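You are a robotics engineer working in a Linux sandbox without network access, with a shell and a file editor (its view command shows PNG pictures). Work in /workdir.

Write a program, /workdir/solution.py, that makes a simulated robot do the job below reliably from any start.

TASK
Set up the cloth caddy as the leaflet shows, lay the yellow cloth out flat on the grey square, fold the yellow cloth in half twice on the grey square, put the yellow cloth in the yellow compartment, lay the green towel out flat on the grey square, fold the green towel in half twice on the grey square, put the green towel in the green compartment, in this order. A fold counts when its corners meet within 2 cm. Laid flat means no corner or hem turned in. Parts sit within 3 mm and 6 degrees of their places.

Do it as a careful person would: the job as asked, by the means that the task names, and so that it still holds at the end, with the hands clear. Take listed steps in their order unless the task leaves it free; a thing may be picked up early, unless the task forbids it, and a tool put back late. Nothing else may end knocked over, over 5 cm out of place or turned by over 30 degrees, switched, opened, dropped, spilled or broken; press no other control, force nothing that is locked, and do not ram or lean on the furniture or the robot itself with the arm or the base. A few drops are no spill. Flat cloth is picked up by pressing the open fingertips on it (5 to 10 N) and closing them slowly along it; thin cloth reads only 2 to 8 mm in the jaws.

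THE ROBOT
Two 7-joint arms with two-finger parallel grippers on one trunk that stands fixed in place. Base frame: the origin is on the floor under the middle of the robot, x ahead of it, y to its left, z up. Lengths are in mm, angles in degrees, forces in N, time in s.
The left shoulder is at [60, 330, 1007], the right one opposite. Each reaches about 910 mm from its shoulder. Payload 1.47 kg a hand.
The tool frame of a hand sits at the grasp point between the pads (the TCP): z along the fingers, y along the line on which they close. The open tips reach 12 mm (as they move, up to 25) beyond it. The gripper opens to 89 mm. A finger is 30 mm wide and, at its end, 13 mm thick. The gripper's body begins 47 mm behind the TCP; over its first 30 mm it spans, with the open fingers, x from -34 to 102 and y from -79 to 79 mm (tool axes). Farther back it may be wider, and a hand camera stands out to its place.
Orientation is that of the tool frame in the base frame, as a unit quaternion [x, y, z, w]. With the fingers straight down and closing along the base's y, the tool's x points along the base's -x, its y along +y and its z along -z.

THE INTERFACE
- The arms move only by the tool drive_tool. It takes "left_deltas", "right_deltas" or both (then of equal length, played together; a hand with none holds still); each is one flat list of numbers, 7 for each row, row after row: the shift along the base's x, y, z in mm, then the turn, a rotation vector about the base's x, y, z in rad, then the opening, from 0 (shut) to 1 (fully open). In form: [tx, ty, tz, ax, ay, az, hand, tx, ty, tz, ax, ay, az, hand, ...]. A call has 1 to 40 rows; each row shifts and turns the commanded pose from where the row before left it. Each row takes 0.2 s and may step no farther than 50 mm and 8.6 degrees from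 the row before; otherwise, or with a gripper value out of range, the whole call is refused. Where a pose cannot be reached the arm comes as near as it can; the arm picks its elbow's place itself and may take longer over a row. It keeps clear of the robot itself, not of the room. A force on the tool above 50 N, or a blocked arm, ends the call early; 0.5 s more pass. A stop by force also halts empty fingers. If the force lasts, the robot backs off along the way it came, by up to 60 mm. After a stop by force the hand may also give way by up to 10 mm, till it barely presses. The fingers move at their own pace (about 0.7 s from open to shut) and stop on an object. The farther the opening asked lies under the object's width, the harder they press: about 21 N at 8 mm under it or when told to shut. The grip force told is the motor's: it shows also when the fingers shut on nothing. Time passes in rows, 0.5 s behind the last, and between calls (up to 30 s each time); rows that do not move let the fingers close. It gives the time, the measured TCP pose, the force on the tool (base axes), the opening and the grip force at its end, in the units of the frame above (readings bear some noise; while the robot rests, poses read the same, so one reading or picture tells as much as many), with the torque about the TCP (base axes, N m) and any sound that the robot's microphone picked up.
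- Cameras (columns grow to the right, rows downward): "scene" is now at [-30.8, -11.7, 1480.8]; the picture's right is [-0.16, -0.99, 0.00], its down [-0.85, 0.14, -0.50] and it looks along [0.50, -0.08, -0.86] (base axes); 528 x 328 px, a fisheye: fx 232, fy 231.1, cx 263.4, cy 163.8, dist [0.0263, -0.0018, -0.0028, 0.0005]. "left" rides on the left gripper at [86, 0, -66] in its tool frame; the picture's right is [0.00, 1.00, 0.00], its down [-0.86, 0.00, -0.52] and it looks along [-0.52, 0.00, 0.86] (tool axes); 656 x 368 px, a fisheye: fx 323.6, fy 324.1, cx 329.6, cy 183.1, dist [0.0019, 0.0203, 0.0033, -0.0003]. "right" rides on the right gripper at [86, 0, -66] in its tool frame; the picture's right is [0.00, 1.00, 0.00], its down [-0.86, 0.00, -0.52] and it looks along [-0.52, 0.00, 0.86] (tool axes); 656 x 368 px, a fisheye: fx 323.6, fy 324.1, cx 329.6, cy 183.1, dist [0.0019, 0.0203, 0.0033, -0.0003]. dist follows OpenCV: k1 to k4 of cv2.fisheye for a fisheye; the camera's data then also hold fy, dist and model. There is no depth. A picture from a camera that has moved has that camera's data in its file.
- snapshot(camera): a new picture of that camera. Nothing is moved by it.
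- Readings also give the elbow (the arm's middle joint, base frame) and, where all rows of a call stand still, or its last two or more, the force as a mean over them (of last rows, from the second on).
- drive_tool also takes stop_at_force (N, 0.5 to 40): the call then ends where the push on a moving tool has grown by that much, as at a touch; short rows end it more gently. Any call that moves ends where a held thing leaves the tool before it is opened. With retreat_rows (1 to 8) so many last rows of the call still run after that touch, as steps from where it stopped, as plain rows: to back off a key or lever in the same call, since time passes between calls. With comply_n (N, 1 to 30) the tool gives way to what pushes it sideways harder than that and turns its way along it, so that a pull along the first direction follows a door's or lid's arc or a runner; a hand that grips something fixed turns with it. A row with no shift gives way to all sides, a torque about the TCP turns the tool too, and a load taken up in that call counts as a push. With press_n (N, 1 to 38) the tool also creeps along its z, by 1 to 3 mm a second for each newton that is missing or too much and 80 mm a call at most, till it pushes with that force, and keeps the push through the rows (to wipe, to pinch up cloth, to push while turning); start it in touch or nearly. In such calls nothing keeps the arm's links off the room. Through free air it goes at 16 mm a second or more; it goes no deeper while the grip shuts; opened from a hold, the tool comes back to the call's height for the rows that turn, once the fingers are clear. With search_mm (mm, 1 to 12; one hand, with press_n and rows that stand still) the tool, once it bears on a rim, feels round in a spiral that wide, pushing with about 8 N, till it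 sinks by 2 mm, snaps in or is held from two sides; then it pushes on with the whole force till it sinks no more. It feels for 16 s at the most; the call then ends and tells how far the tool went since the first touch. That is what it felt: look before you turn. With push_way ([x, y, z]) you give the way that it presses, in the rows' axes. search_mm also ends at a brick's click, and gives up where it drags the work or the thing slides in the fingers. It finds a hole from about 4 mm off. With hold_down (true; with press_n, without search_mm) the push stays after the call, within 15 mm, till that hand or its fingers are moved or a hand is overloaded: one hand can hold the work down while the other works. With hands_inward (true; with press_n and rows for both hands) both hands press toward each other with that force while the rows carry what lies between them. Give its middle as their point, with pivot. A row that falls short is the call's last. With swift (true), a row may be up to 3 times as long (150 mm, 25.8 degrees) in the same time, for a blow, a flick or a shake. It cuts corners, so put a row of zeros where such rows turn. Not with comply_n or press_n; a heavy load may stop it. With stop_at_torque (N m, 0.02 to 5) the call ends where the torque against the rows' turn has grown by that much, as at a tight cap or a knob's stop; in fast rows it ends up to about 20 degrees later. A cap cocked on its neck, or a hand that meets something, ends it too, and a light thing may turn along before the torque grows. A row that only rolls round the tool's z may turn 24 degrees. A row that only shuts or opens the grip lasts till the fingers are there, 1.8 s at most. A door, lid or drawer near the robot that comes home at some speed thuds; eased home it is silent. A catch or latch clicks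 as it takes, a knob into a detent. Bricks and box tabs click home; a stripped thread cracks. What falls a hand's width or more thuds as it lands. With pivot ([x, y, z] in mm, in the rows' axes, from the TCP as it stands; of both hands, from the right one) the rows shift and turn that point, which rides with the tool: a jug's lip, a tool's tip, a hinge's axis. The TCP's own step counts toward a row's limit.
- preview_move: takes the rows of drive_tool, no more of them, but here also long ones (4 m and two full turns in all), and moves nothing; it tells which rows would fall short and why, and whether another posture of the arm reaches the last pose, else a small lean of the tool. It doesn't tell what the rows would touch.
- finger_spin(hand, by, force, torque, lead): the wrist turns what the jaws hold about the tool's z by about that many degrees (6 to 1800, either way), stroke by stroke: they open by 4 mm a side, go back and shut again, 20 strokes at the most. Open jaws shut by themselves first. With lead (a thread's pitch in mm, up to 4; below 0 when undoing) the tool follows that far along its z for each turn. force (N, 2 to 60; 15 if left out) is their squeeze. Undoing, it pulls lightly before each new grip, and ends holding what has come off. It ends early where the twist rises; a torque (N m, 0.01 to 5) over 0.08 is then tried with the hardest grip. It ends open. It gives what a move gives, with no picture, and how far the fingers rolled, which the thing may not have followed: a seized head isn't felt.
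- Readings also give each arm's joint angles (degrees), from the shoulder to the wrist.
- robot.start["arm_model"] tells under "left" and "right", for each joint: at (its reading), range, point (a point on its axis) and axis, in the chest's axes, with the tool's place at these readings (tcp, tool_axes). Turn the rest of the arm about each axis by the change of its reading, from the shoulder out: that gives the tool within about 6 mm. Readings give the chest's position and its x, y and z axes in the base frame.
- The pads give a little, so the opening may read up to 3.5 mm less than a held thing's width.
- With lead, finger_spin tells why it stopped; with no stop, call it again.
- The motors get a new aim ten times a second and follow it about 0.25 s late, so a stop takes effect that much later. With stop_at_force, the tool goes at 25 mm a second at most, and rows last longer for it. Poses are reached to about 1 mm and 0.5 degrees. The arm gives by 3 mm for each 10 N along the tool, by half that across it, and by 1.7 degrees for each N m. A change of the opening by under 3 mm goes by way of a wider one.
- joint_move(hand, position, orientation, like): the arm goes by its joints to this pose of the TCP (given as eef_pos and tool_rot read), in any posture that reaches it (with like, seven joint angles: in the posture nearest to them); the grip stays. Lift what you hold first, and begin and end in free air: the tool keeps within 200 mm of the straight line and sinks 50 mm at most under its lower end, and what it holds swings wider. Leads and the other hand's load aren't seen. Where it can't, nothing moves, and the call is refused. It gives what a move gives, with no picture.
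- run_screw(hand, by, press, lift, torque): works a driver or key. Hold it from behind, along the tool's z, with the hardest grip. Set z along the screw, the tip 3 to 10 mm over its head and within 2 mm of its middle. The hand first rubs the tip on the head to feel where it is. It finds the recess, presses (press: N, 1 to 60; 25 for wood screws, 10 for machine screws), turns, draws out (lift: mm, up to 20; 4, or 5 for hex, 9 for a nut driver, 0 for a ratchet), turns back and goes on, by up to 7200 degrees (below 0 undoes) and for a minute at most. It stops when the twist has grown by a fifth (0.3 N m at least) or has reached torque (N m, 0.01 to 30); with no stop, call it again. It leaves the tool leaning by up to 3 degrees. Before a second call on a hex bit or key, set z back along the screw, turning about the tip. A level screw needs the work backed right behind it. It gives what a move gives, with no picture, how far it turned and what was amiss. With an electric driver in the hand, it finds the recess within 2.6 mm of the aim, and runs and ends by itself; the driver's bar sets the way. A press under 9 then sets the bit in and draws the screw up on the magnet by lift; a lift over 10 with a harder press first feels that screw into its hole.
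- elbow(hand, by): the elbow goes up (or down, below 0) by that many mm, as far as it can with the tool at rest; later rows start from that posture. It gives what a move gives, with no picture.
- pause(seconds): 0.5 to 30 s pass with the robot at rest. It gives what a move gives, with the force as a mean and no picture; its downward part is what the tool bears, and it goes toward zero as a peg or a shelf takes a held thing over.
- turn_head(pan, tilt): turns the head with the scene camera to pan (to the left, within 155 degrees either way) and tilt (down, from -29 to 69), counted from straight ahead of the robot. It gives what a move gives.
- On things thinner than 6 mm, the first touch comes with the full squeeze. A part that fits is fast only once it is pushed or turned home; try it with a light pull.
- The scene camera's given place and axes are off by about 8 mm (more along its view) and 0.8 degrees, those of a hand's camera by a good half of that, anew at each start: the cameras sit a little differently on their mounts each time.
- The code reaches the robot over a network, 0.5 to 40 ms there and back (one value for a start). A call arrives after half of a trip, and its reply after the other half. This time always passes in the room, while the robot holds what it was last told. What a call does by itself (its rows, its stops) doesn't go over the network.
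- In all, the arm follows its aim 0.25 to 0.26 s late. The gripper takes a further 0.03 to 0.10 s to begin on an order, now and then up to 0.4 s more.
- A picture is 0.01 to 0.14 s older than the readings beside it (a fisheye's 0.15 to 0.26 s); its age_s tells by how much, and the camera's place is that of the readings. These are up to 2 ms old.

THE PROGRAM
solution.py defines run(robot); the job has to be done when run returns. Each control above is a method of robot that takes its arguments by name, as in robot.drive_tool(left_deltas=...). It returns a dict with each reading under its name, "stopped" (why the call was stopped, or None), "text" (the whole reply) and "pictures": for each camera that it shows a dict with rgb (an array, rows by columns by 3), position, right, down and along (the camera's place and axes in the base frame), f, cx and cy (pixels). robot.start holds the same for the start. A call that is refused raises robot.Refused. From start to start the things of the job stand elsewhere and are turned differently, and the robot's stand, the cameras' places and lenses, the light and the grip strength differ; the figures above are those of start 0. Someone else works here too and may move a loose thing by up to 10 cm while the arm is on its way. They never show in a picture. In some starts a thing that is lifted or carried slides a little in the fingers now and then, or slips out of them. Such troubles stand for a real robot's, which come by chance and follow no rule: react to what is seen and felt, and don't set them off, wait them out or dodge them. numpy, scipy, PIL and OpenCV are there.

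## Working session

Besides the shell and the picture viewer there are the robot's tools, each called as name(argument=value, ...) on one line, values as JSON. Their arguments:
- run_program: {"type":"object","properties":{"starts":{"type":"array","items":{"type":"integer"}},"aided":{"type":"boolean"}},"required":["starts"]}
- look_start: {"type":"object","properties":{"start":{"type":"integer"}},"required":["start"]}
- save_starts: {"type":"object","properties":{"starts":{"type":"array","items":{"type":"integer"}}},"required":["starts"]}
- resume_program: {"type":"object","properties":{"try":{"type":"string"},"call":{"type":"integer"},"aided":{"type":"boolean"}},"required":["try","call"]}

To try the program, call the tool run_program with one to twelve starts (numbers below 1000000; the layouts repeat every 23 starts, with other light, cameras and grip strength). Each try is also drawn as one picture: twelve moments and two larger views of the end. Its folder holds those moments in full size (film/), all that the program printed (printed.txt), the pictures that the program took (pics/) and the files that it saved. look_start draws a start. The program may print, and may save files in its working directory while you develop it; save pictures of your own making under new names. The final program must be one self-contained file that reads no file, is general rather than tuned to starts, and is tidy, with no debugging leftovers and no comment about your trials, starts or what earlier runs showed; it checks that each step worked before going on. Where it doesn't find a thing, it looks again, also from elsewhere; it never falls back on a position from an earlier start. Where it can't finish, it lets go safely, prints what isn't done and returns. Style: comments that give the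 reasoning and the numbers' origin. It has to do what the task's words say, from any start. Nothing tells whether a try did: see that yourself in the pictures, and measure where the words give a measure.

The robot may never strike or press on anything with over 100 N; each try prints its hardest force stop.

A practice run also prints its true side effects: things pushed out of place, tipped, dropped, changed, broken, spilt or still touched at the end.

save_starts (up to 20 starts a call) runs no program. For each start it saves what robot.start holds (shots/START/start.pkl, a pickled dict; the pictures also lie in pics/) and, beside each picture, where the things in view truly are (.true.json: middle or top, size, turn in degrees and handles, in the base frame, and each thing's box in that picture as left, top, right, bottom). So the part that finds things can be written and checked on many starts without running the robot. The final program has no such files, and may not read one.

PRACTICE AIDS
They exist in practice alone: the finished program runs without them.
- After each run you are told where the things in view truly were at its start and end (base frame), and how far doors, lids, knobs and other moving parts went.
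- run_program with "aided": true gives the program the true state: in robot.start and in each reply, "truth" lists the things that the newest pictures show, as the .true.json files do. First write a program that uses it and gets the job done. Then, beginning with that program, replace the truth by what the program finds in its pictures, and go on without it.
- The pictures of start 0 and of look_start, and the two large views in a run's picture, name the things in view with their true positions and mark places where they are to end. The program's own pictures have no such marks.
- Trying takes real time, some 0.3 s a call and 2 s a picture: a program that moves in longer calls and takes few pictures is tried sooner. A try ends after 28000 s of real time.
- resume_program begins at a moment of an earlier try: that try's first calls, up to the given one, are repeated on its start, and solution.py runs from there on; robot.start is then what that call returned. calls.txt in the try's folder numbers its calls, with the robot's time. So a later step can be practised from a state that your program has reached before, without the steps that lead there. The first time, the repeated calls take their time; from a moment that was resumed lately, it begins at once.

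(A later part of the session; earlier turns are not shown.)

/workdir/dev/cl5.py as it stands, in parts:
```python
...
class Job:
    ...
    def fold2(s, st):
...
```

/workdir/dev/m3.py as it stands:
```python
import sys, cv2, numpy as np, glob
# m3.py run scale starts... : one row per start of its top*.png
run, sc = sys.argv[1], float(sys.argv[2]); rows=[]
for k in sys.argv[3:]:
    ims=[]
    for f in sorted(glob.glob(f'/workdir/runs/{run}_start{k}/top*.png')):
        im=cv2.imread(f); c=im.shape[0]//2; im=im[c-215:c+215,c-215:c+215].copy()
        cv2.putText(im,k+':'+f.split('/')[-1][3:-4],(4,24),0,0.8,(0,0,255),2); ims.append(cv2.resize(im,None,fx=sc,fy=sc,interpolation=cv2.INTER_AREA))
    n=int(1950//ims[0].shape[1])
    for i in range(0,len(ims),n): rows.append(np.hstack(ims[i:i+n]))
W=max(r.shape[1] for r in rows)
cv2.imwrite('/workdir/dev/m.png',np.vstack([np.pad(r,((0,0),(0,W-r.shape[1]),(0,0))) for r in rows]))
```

```bash
cd /workdir; python3 dev/m3.py 016 0.56 0 2 4 6 8 10; cp dev/m.png dev/t.png;  python3 dev/m3.py 016 0.56 1 3 5 7 9 11; for k in 0 1 2 3 4 5 6 7 8 9 10 11; do grep -h "^cal\|SHORT\|STOP\|untwist\|missed" runs/016_start$k/log.txt | cut -c1-190 | sed "s/^/$k /"; done
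```

```text
0 cal [605.53, -6.42, 741.41, 0.03, 175.18, -0.49, -0.43, -1.75, -0.24, -0.09, 0.09, 0.5, 2.31, 8.03, 0.11, 0.47, 0.31] 0.21 688
0 untwist right [-80.4, -40.1, 55.3, 128.5, 32.6, 79.1, -29.6]
0 untwist left [135.3, 22.3, -150.4, 130.7, 11.5, 69.3, -10.8]
0 untwist right [87.6, 20.1, -54.4, 120.2, -3.0, 24.1, 41.2]
1 cal [604.13, -105.12, 741.52, 0.06, 175.39, 1.08, 2.01, 3.96, -0.05, -0.25, -0.62, -0.5, 3.77, 19.61, -0.49, -0.0, -0.11] 0.24 735
1 untwist right [-57.6, -40.6, 72.9, 121.0, 39.9, 48.1, -0.2]
1 untwist right [-45.6, -10.4, 71.1, 124.9, -5.4, 32.7, 31.3]
1 SHORT left [759.8, -55.4, 930.6] [270.0, 15.0, -11.0] [739.6, -51.6, 929.8] 1.87 [28.8, 66.6, -2.6, 25.0, 6.4, 71.4, 117.3]
1 untwist left [136.6, 22.1, -151.5, 130.7, 11.0, 69.2, -10.6]
2 cal [605.25, -54.44, 740.83, 0.02, 175.25, -0.88, 2.42, 7.29, -0.04, 0.15, -0.2, -1.44, 0.91, 1.2, -0.06, 0.13, 0.21] 0.21 756
2 SHORT left [603.5, -169.3, 785.0] [168.2, 0.0, 0.0] [600.7, -150.6, 781.4] 2.92 [38.6, 78.9, 16.7, 21.8, -16.8, 80.3, 35.8]
2 SHORT left [600.7, -150.6, 891.4] [171.1, 0.0, 0.3] [601.1, -147.1, 829.3] 0.36 [38.7, 73.2, 13.2, 24.5, -13.0, 82.9, 35.1]
2 untwist right [-27.0, -3.8, 60.0, 116.9, -18.5, 42.1, 44.6]
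2 untwist left [134.4, 22.6, -149.5, 130.6, 11.9, 69.6, -11.2]
2 untwist right [100.8, 22.4, -71.1, 126.1, 11.5, 22.3, 26.0]
3 cal [604.84, -55.94, 740.92, 0.05, 175.27, 2.29, -0.11, -3.47, -0.18, -0.03, 0.09, 3.15, 1.07, -1.31, -0.49, -0.16, -0.25] 0.25 764
3 untwist right [-145.9, 25.3, 141.4, 130.3, -16.5, 70.7, 13.9]
3 untwist left [134.4, 22.7, -149.8, 130.5, 12.1, 69.8, -11.4]
3 untwist right [102.8, 24.4, -73.2, 126.2, 17.2, 22.6, 21.8]
4 cal [605.29, -55.96, 742.81, 0.03, 175.07, 2.68, 0.4, 16.02, 0.06, -0.12, -0.15, 1.39, 2.89, -6.42, 0.72, 0.25, -0.14] 0.2 753
4 untwist right [-78.7, -38.7, 54.5, 129.2, 31.2, 77.7, -28.2]
4 SHORT left [592.8, -170.0, 785.0] [174.8, 0.0, 0.0] [594.6, -156.9, 779.7] 1.45 [40.3, 78.9, 11.8, 21.7, -12.3, 80.2, 40.9]
4 SHORT left [594.6, -156.9, 889.7] [176.1, 0.0, 0.6] [590.2, -154.0, 851.3] 0.34 [40.6, 71.5, 9.0, 23.6, -8.7, 85.3, 40.3]
4 untwist left [136.8, 22.3, -151.7, 130.6, 11.2, 69.6, -10.7]
4 untwist right [173.3, -49.9, -107.1, 94.6, 100.2, -69.2, -94.6]
5 cal [604.4, 44.5, 741.06, 0.09, 175.22, 3.23, -1.24, -5.02, 0.46, -0.23, -0.08, -4.3, 3.62, -0.09, -0.0, 0.12, -0.16] 0.21 763
5 untwist right [-71.7, -33.1, 50.5, 129.6, 26.0, 74.3, -23.6]
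5 SHORT left [607.5, 246.2, 921.3] [140.0, 18.0, 21.4] [608.7, 236.6, 920.6] 7.36 [30.9, 13.4, -15.1, 113.1, -26.5, 46.9, -13.1]
5 SHORT right [791.9, 91.5, 921.3] [140.0, 18.0, 21.4] [755.9, 58.0, 921.0] 11.19 [23.9, 70.9, 16.0, 21.1, -7.0, 67.8, 77.6]
5 SHORT left [471.7, 84.3, 778.0] [140.0, 22.5, 26.8] [595.0, 230.9, 902.5] 7.37 [33.8, 12.9, -16.3, 117.4, -32.3, 44.3, 0.4]
5 SHORT right [656.1, -70.4, 778.0] [140.0, 22.5, 26.8] [762.8, 63.1, 913.0] 12.49 [23.7, 72.3, 16.8, 21.0, -6.9, 64.9, 74.0]
5 SHORT left [684.7, 197.2, 935.3] [270.0, -0.0, -11.0] [707.8, 186.8, 927.8] 38.73 [1.6, 52.1, 17.1, 47.0, -4.0, 87.5, 64.7]
5 SHORT right [684.7, 114.6, 935.3] [90.0, 0.0, 11.0] [655.0, 122.2, 925.5] 41.71 [36.8, 66.8, -0.3, 22.5, 1.9, 81.2, 168.2]
5 SHORT left [684.7, 209.7, 935.3] [270.0, -0.0, -11.0] [703.9, 190.8, 929.5] 32.18 [0.4, 47.6, 16.5, 54.8, -2.6, 82.7, 70.4]
5 SHORT right [684.7, 102.1, 935.3] [90.0, 0.0, 11.0] [655.2, 120.7, 925.2] 39.82 [36.6, 68.5, -0.1, 19.3, 2.0, 82.7, 166.2]
5 untwist left [134.6, 22.6, -149.8, 130.6, 11.8, 69.5, -11.1]
6 cal [604.75, -105.68, 740.99, 0.03, 175.14, -0.3, -3.16, -5.43, -0.73, 0.02, 0.1, -0.64, -0.21, -6.04, -0.31, -0.24, -0.14] 0.22 725
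6 SHORT left [599.0, -219.7, 785.0] [155.9, 0.0, 0.0] [607.4, -143.0, 782.7] 11.94 [38.5, 78.4, 12.4, 22.3, -12.4, 80.0, 31.1]
6 SHORT left [607.4, -143.0, 892.7] [167.8, -0.2, 0.3] [604.2, -141.0, 843.9] 0.47 [38.9, 71.4, 9.6, 25.1, -9.5, 83.7, 30.8]
6 untwist right [-50.5, -31.2, 70.1, 122.5, 26.7, 43.0, 8.2]
6 untwist right [-38.2, -6.2, 64.6, 124.9, -14.1, 32.4, 37.9]
6 SHORT left [757.1, -60.0, 925.1] [270.0, 15.0, -11.0] [735.2, -57.9, 924.9] 1.99 [31.9, 68.2, -14.4, 23.2, 17.5, 72.8, 115.7]
6 untwist left [136.2, 21.6, -151.5, 130.3, 10.9, 69.3, -11.1]
7 cal [604.71, -55.79, 742.12, 0.02, 175.31, 1.77, 4.98, -9.76, -0.01, -0.04, -0.07, 4.24, 7.17, -0.98, 0.26, -0.14, 0.28] 0.18 678
7 untwist right [-17.3, -5.0, 51.0, 117.3, -18.3, 43.0, 45.4]
7 untwist right [-27.1, 4.6, 61.3, 117.4, -31.2, 39.8, 54.1]
7 untwist left [136.0, 22.0, -151.0, 130.4, 11.3, 69.5, -10.9]
7 untwist right [-31.3, 18.8, 66.0, 121.5, -57.0, 37.6, 72.5]
8 cal [605.41, -54.9, 741.22, 0.0, 175.05, -1.47, -1.1, 2.45, -0.63, 0.12, 0.02, -0.37, 3.86, 6.07, 0.1, -0.08, -0.14] 0.21 744
8 SHORT left [598.7, -169.7, 785.0] [153.9, 0.0, 0.0] [595.6, -156.5, 779.9] 1.29 [41.1, 80.0, 7.5, 19.5, -7.7, 80.8, 18.8]
8 SHORT left [595.6, -156.5, 889.9] [155.2, 0.1, 0.3] [593.0, -155.7, 830.1] 0.16 [41.1, 74.7, 7.4, 21.1, -7.4, 84.4, 19.0]
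8 untwist right [-30.5, 5.9, 65.4, 116.7, -33.4, 40.7, 55.4]
8 untwist left [135.6, 22.3, -150.6, 130.9, 11.5, 69.2, -10.5]
8 untwist right [-31.8, 18.2, 66.2, 122.0, -56.7, 37.1, 72.7]
9 cal [605.64, -54.99, 741.54, -0.03, 174.99, -1.95, -0.8, 5.39, 0.15, -0.35, -0.4, -1.03, 1.72, 12.51, 0.25, 0.09, 0.07] 0.2 716
9 untwist right [-24.5, -6.8, 57.5, 118.1, -15.2, 42.2, 43.2]
9 untwist right [-25.3, 4.2, 59.1, 117.8, -31.2, 38.7, 54.1]
9 untwist left [136.6, 22.2, -151.3, 130.8, 11.1, 69.1, -10.3]
9 untwist right [-30.9, 18.3, 65.3, 122.0, -56.9, 36.8, 72.6]
10 cal [605.22, -54.64, 740.2, 0.01, 175.37, 5.56, 0.69, 2.55, 0.09, 0.07, -0.03, 0.59, 2.55, -4.39, 0.19, 0.02, -0.37] 0.22 740
10 untwist right [-78.8, -38.9, 54.4, 129.4, 31.4, 77.8, -28.9]
10 SHORT left [589.6, -170.0, 895.0] [152.2, 0.0, 0.0] [586.5, -166.5, 778.6] 0.32 [42.8, 77.9, 2.5, 23.5, -2.6, 78.9, 16.3]
10 untwist left [135.9, 22.1, -150.8, 130.5, 11.2, 69.3, -10.5]
10 untwist right [107.7, 36.0, -79.8, 124.3, 40.3, 28.1, 5.8]
11 cal [606.02, -105.23, 742.38, 0.01, 175.15, 2.74, 1.84, -10.47, -0.1, 0.88, -0.02, 0.95, 4.11, 1.38, 0.06, 0.26, 0.45] 0.22 757
11 untwist right [-81.9, 7.6, 111.8, 123.2, -34.4, 38.5, 51.6]
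11 SHORT left [760.4, -58.9, 931.7] [270.0, 15.0, -11.0] [730.9, -55.4, 930.4] 3.06 [30.3, 66.9, -7.6, 23.9, 11.6, 73.6, 116.4]
11 untwist left [135.7, 22.2, -151.4, 130.2, 11.4, 69.7, -11.5]
```

View /workdir/dev/t.png

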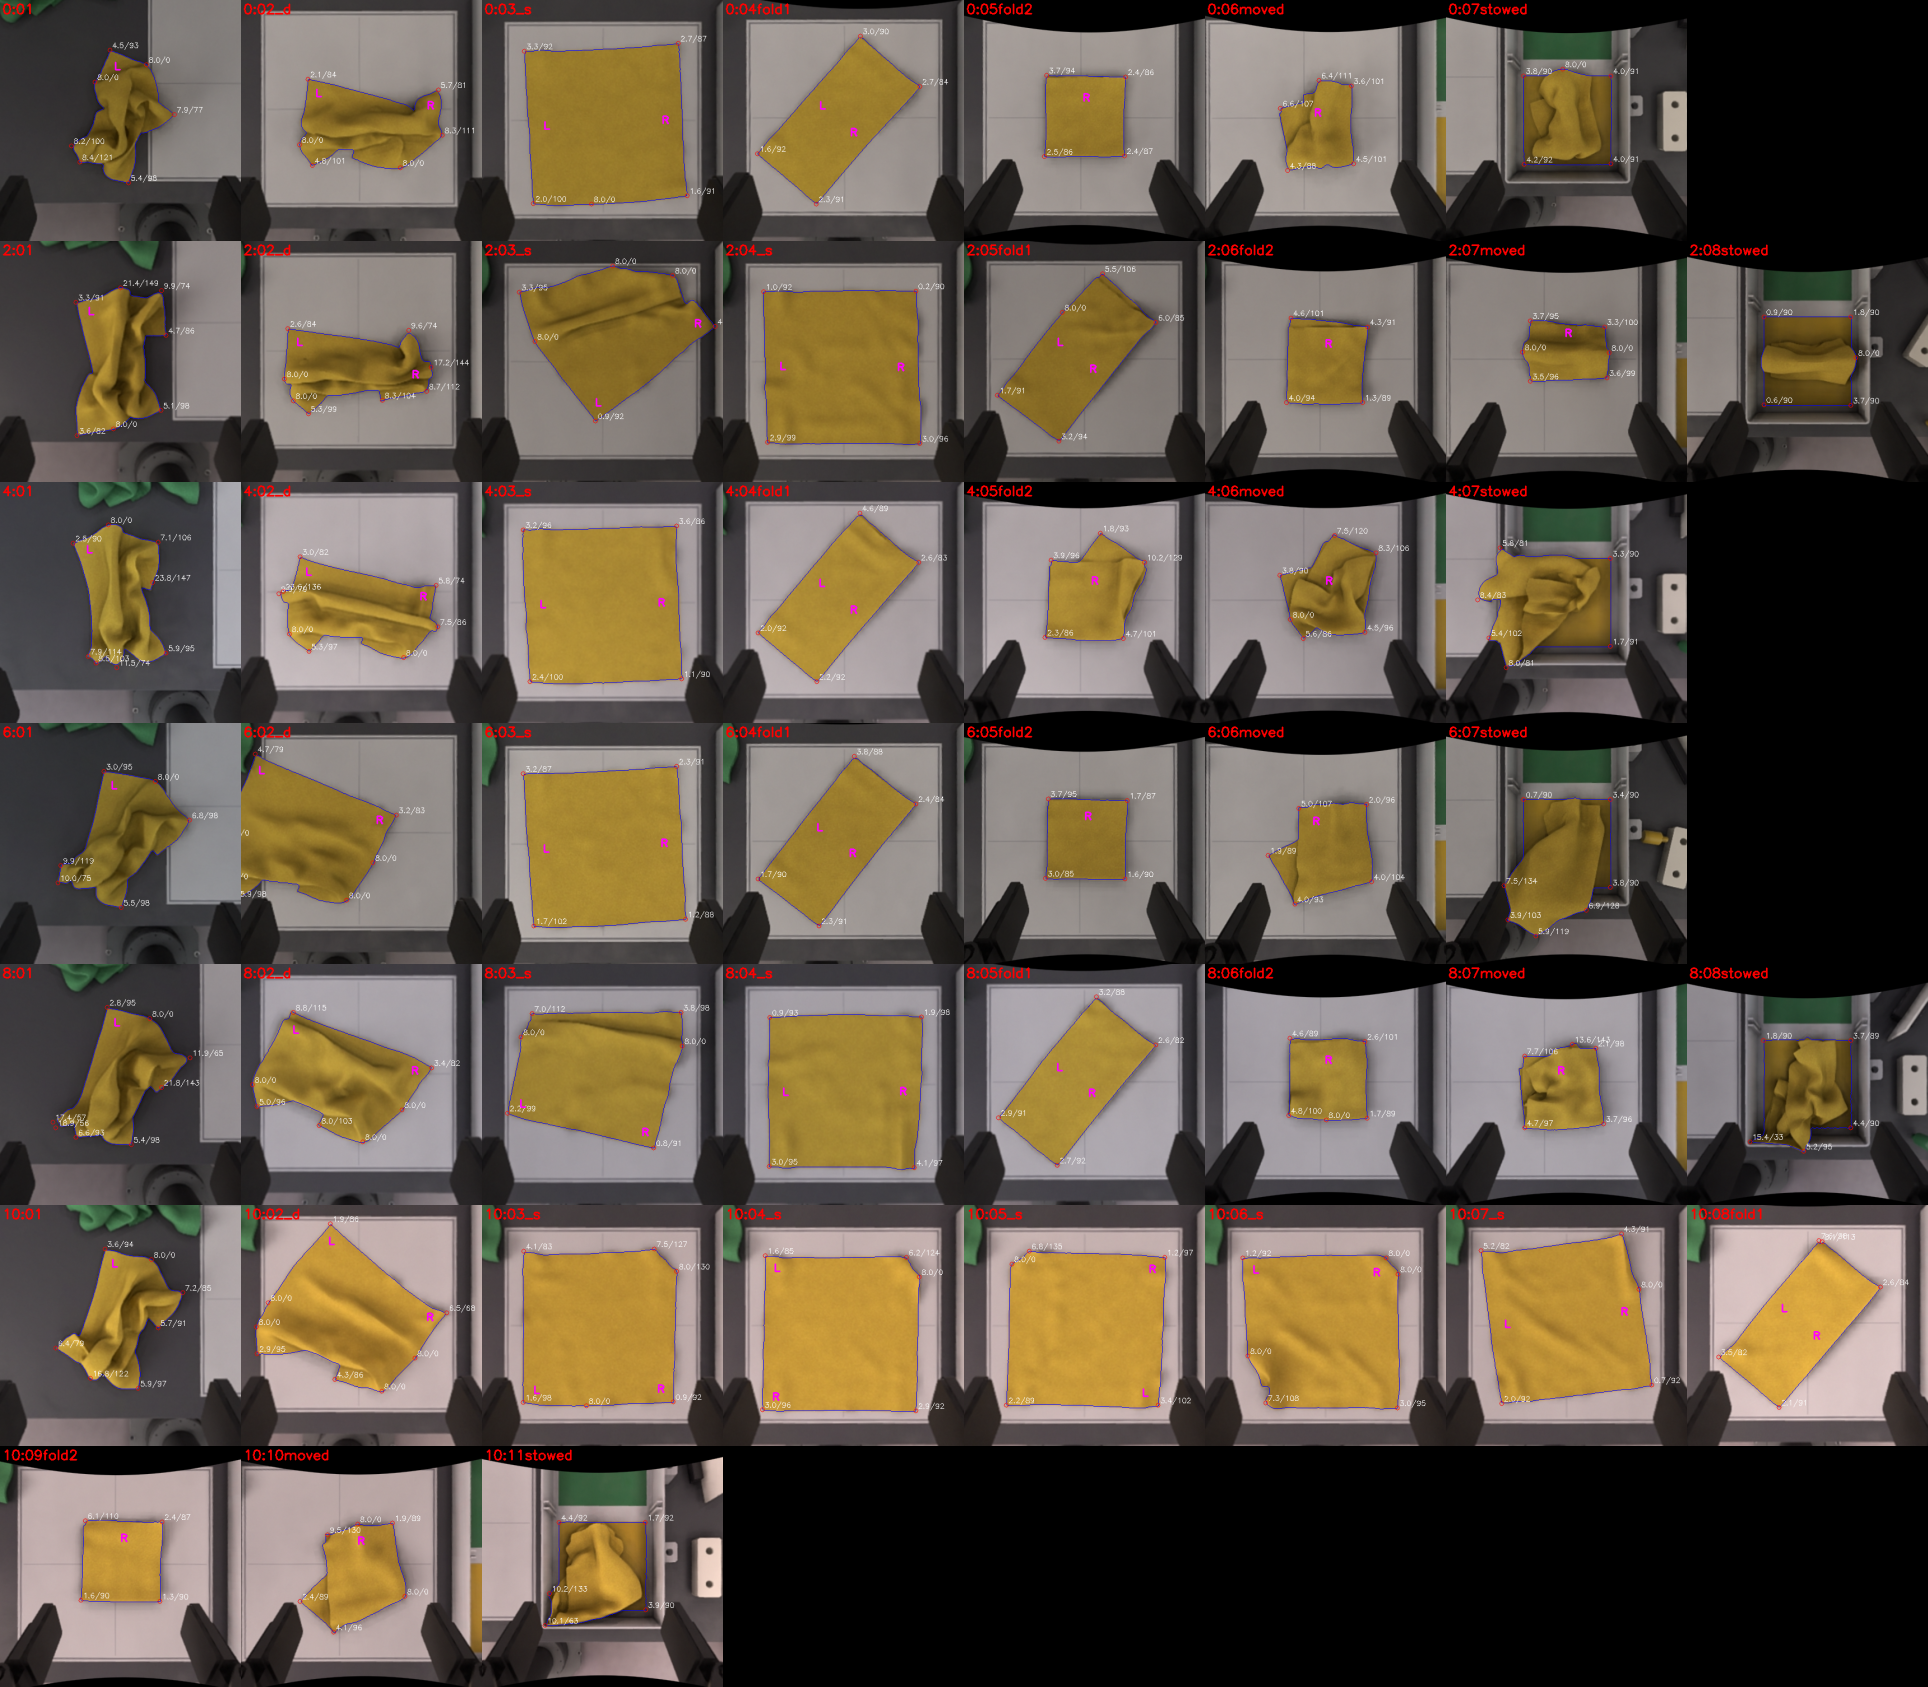

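View /workdir/dev/m.png

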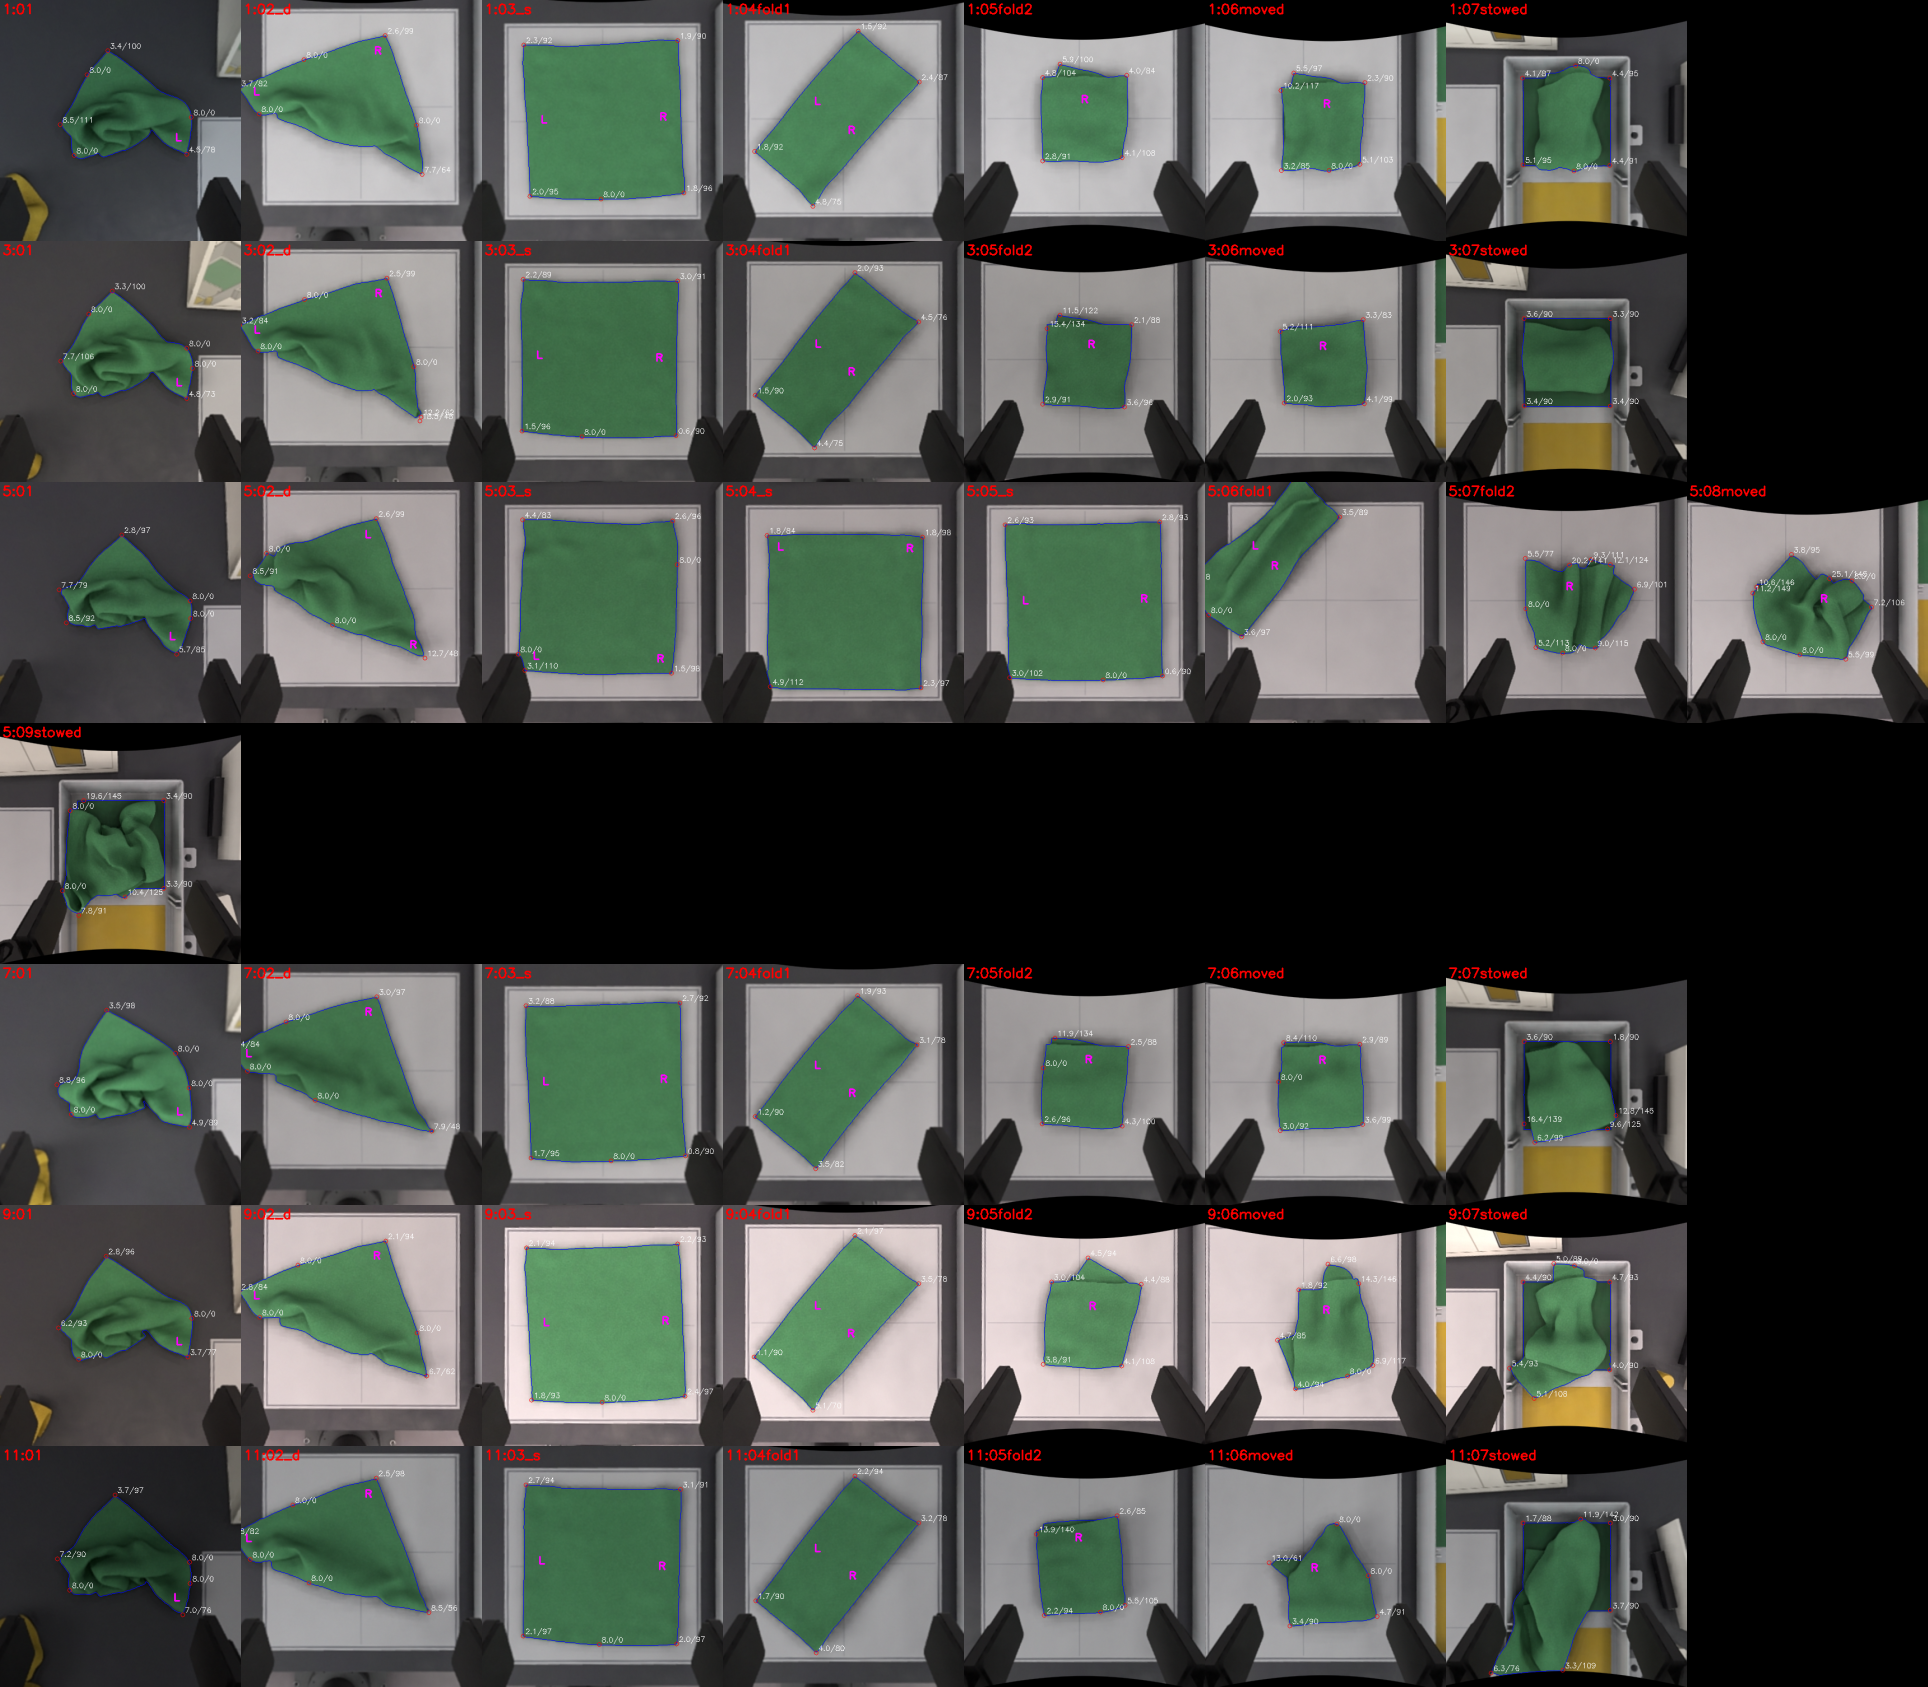

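```bash
cd /workdir; for k in 0 2 4 6 8 10 1 3 7 9 11; do echo -n "$k: "; sed -n '/fold1 call/,$p' runs/016_start$k/log.txt | grep "pinch \(left\|right\)\|^w \|strip" | grep -v unpinch | sed 's/.*open//' | tr '\n' '|'; echo; done; python3 - <<'E'
import cv2,numpy as np,glob,pickle
ims=[]
for k in (0,2,4,6,8,10,1,3,7,9,11):
    fs=sorted(glob.glob(f'runs/016_start{k}/top*fold2.png'))[0]; n=int(fs.split('top')[1][:2])
    f=sorted(glob.glob(f'runs/016_start{k}/snap_*_top.pkl'))[n-1]
    im=list(pickle.load(open(f,'rb'))['pictures'].values())[0]['rgb'][60:300,210:450,::-1]
    im=cv2.resize(im,None,fx=2,fy=2,interpolation=cv2.INTER_CUBIC); cv2.putText(im,str(k),(4,24),0,0.8,(0,0,255),2); ims.append(im)
f=sorted(glob.glob('runs/016_start4/snap_*_hang.pkl'))[1]; im=list(pickle.load(open(f,'rb'))['pictures'].values())[0]['rgb'][40:200,160:320,::-1]; ims.append(cv2.resize(im,(480,480),interpolation=cv2.INTER_CUBIC))
cv2.imwrite('dev/m.png',np.vstack([np.hstack(ims[i:i+4]) for i in (0,4,8)]))
E
```

```text
0: strip 141.13 282.33 48.61| 6.4 5.3| 5.9 4.2|w 115.37 117.8| 14.8 14.0| 14.2 12.0|
2: strip 141.59 286.78 50.71| 5.4 4.3| 10.7 9.9|w 107.1 109.2| 7.1 7.1| 12.7 11.2|
4: strip 140.73 281.58 49.81| 4.4 2.5| 5.3 4.1|w 109.46 118.0| 6.0 2.2| 6.8 2.9|
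6: strip 140.26 280.28 51.76| 5.9 4.8| 6.2 4.3|w 109.72 110.1| 8.9 7.8| 0.1 0.1| 5.5 3.1|
8: strip 139.62 279.08 50.74| 6.2 2.8| 5.7 3.2|w 104.94 106.6| 7.4 2.8| 3.8 3.4|
10: strip 139.93 281.27 49.68| 6.5 5.8| 5.2 5.2|w 110.05 114.1| 6.2 6.2| 9.3 9.3|
1: strip 146.78 291.29 49.14| 7.0 6.4| 8.7 7.8|w 112.71 119.3| 18.6 18.0| 27.0 26.3|
3: strip 144.97 290.39 50.27| 10.7 9.3| 9.6 9.6|w 110.13 107.1| 19.8 18.3| 22.7 22.1|
7: strip 146.58 285.45 50.57| 9.7 8.7| 10.5 9.9|w 109.96 111.6| 15.0 13.0| 14.5 13.1|
9: strip 145.22 293.54 49.89| 7.6 6.9| 10.6 9.0|w 113.46 119.3| 10.6 10.2| 14.2 12.8|
11: strip 145.56 293.45 51.69| 8.6 7.9| 9.6 9.3|w 111.93 112.2| 7.3 6.3| 8.0 7.1|
```

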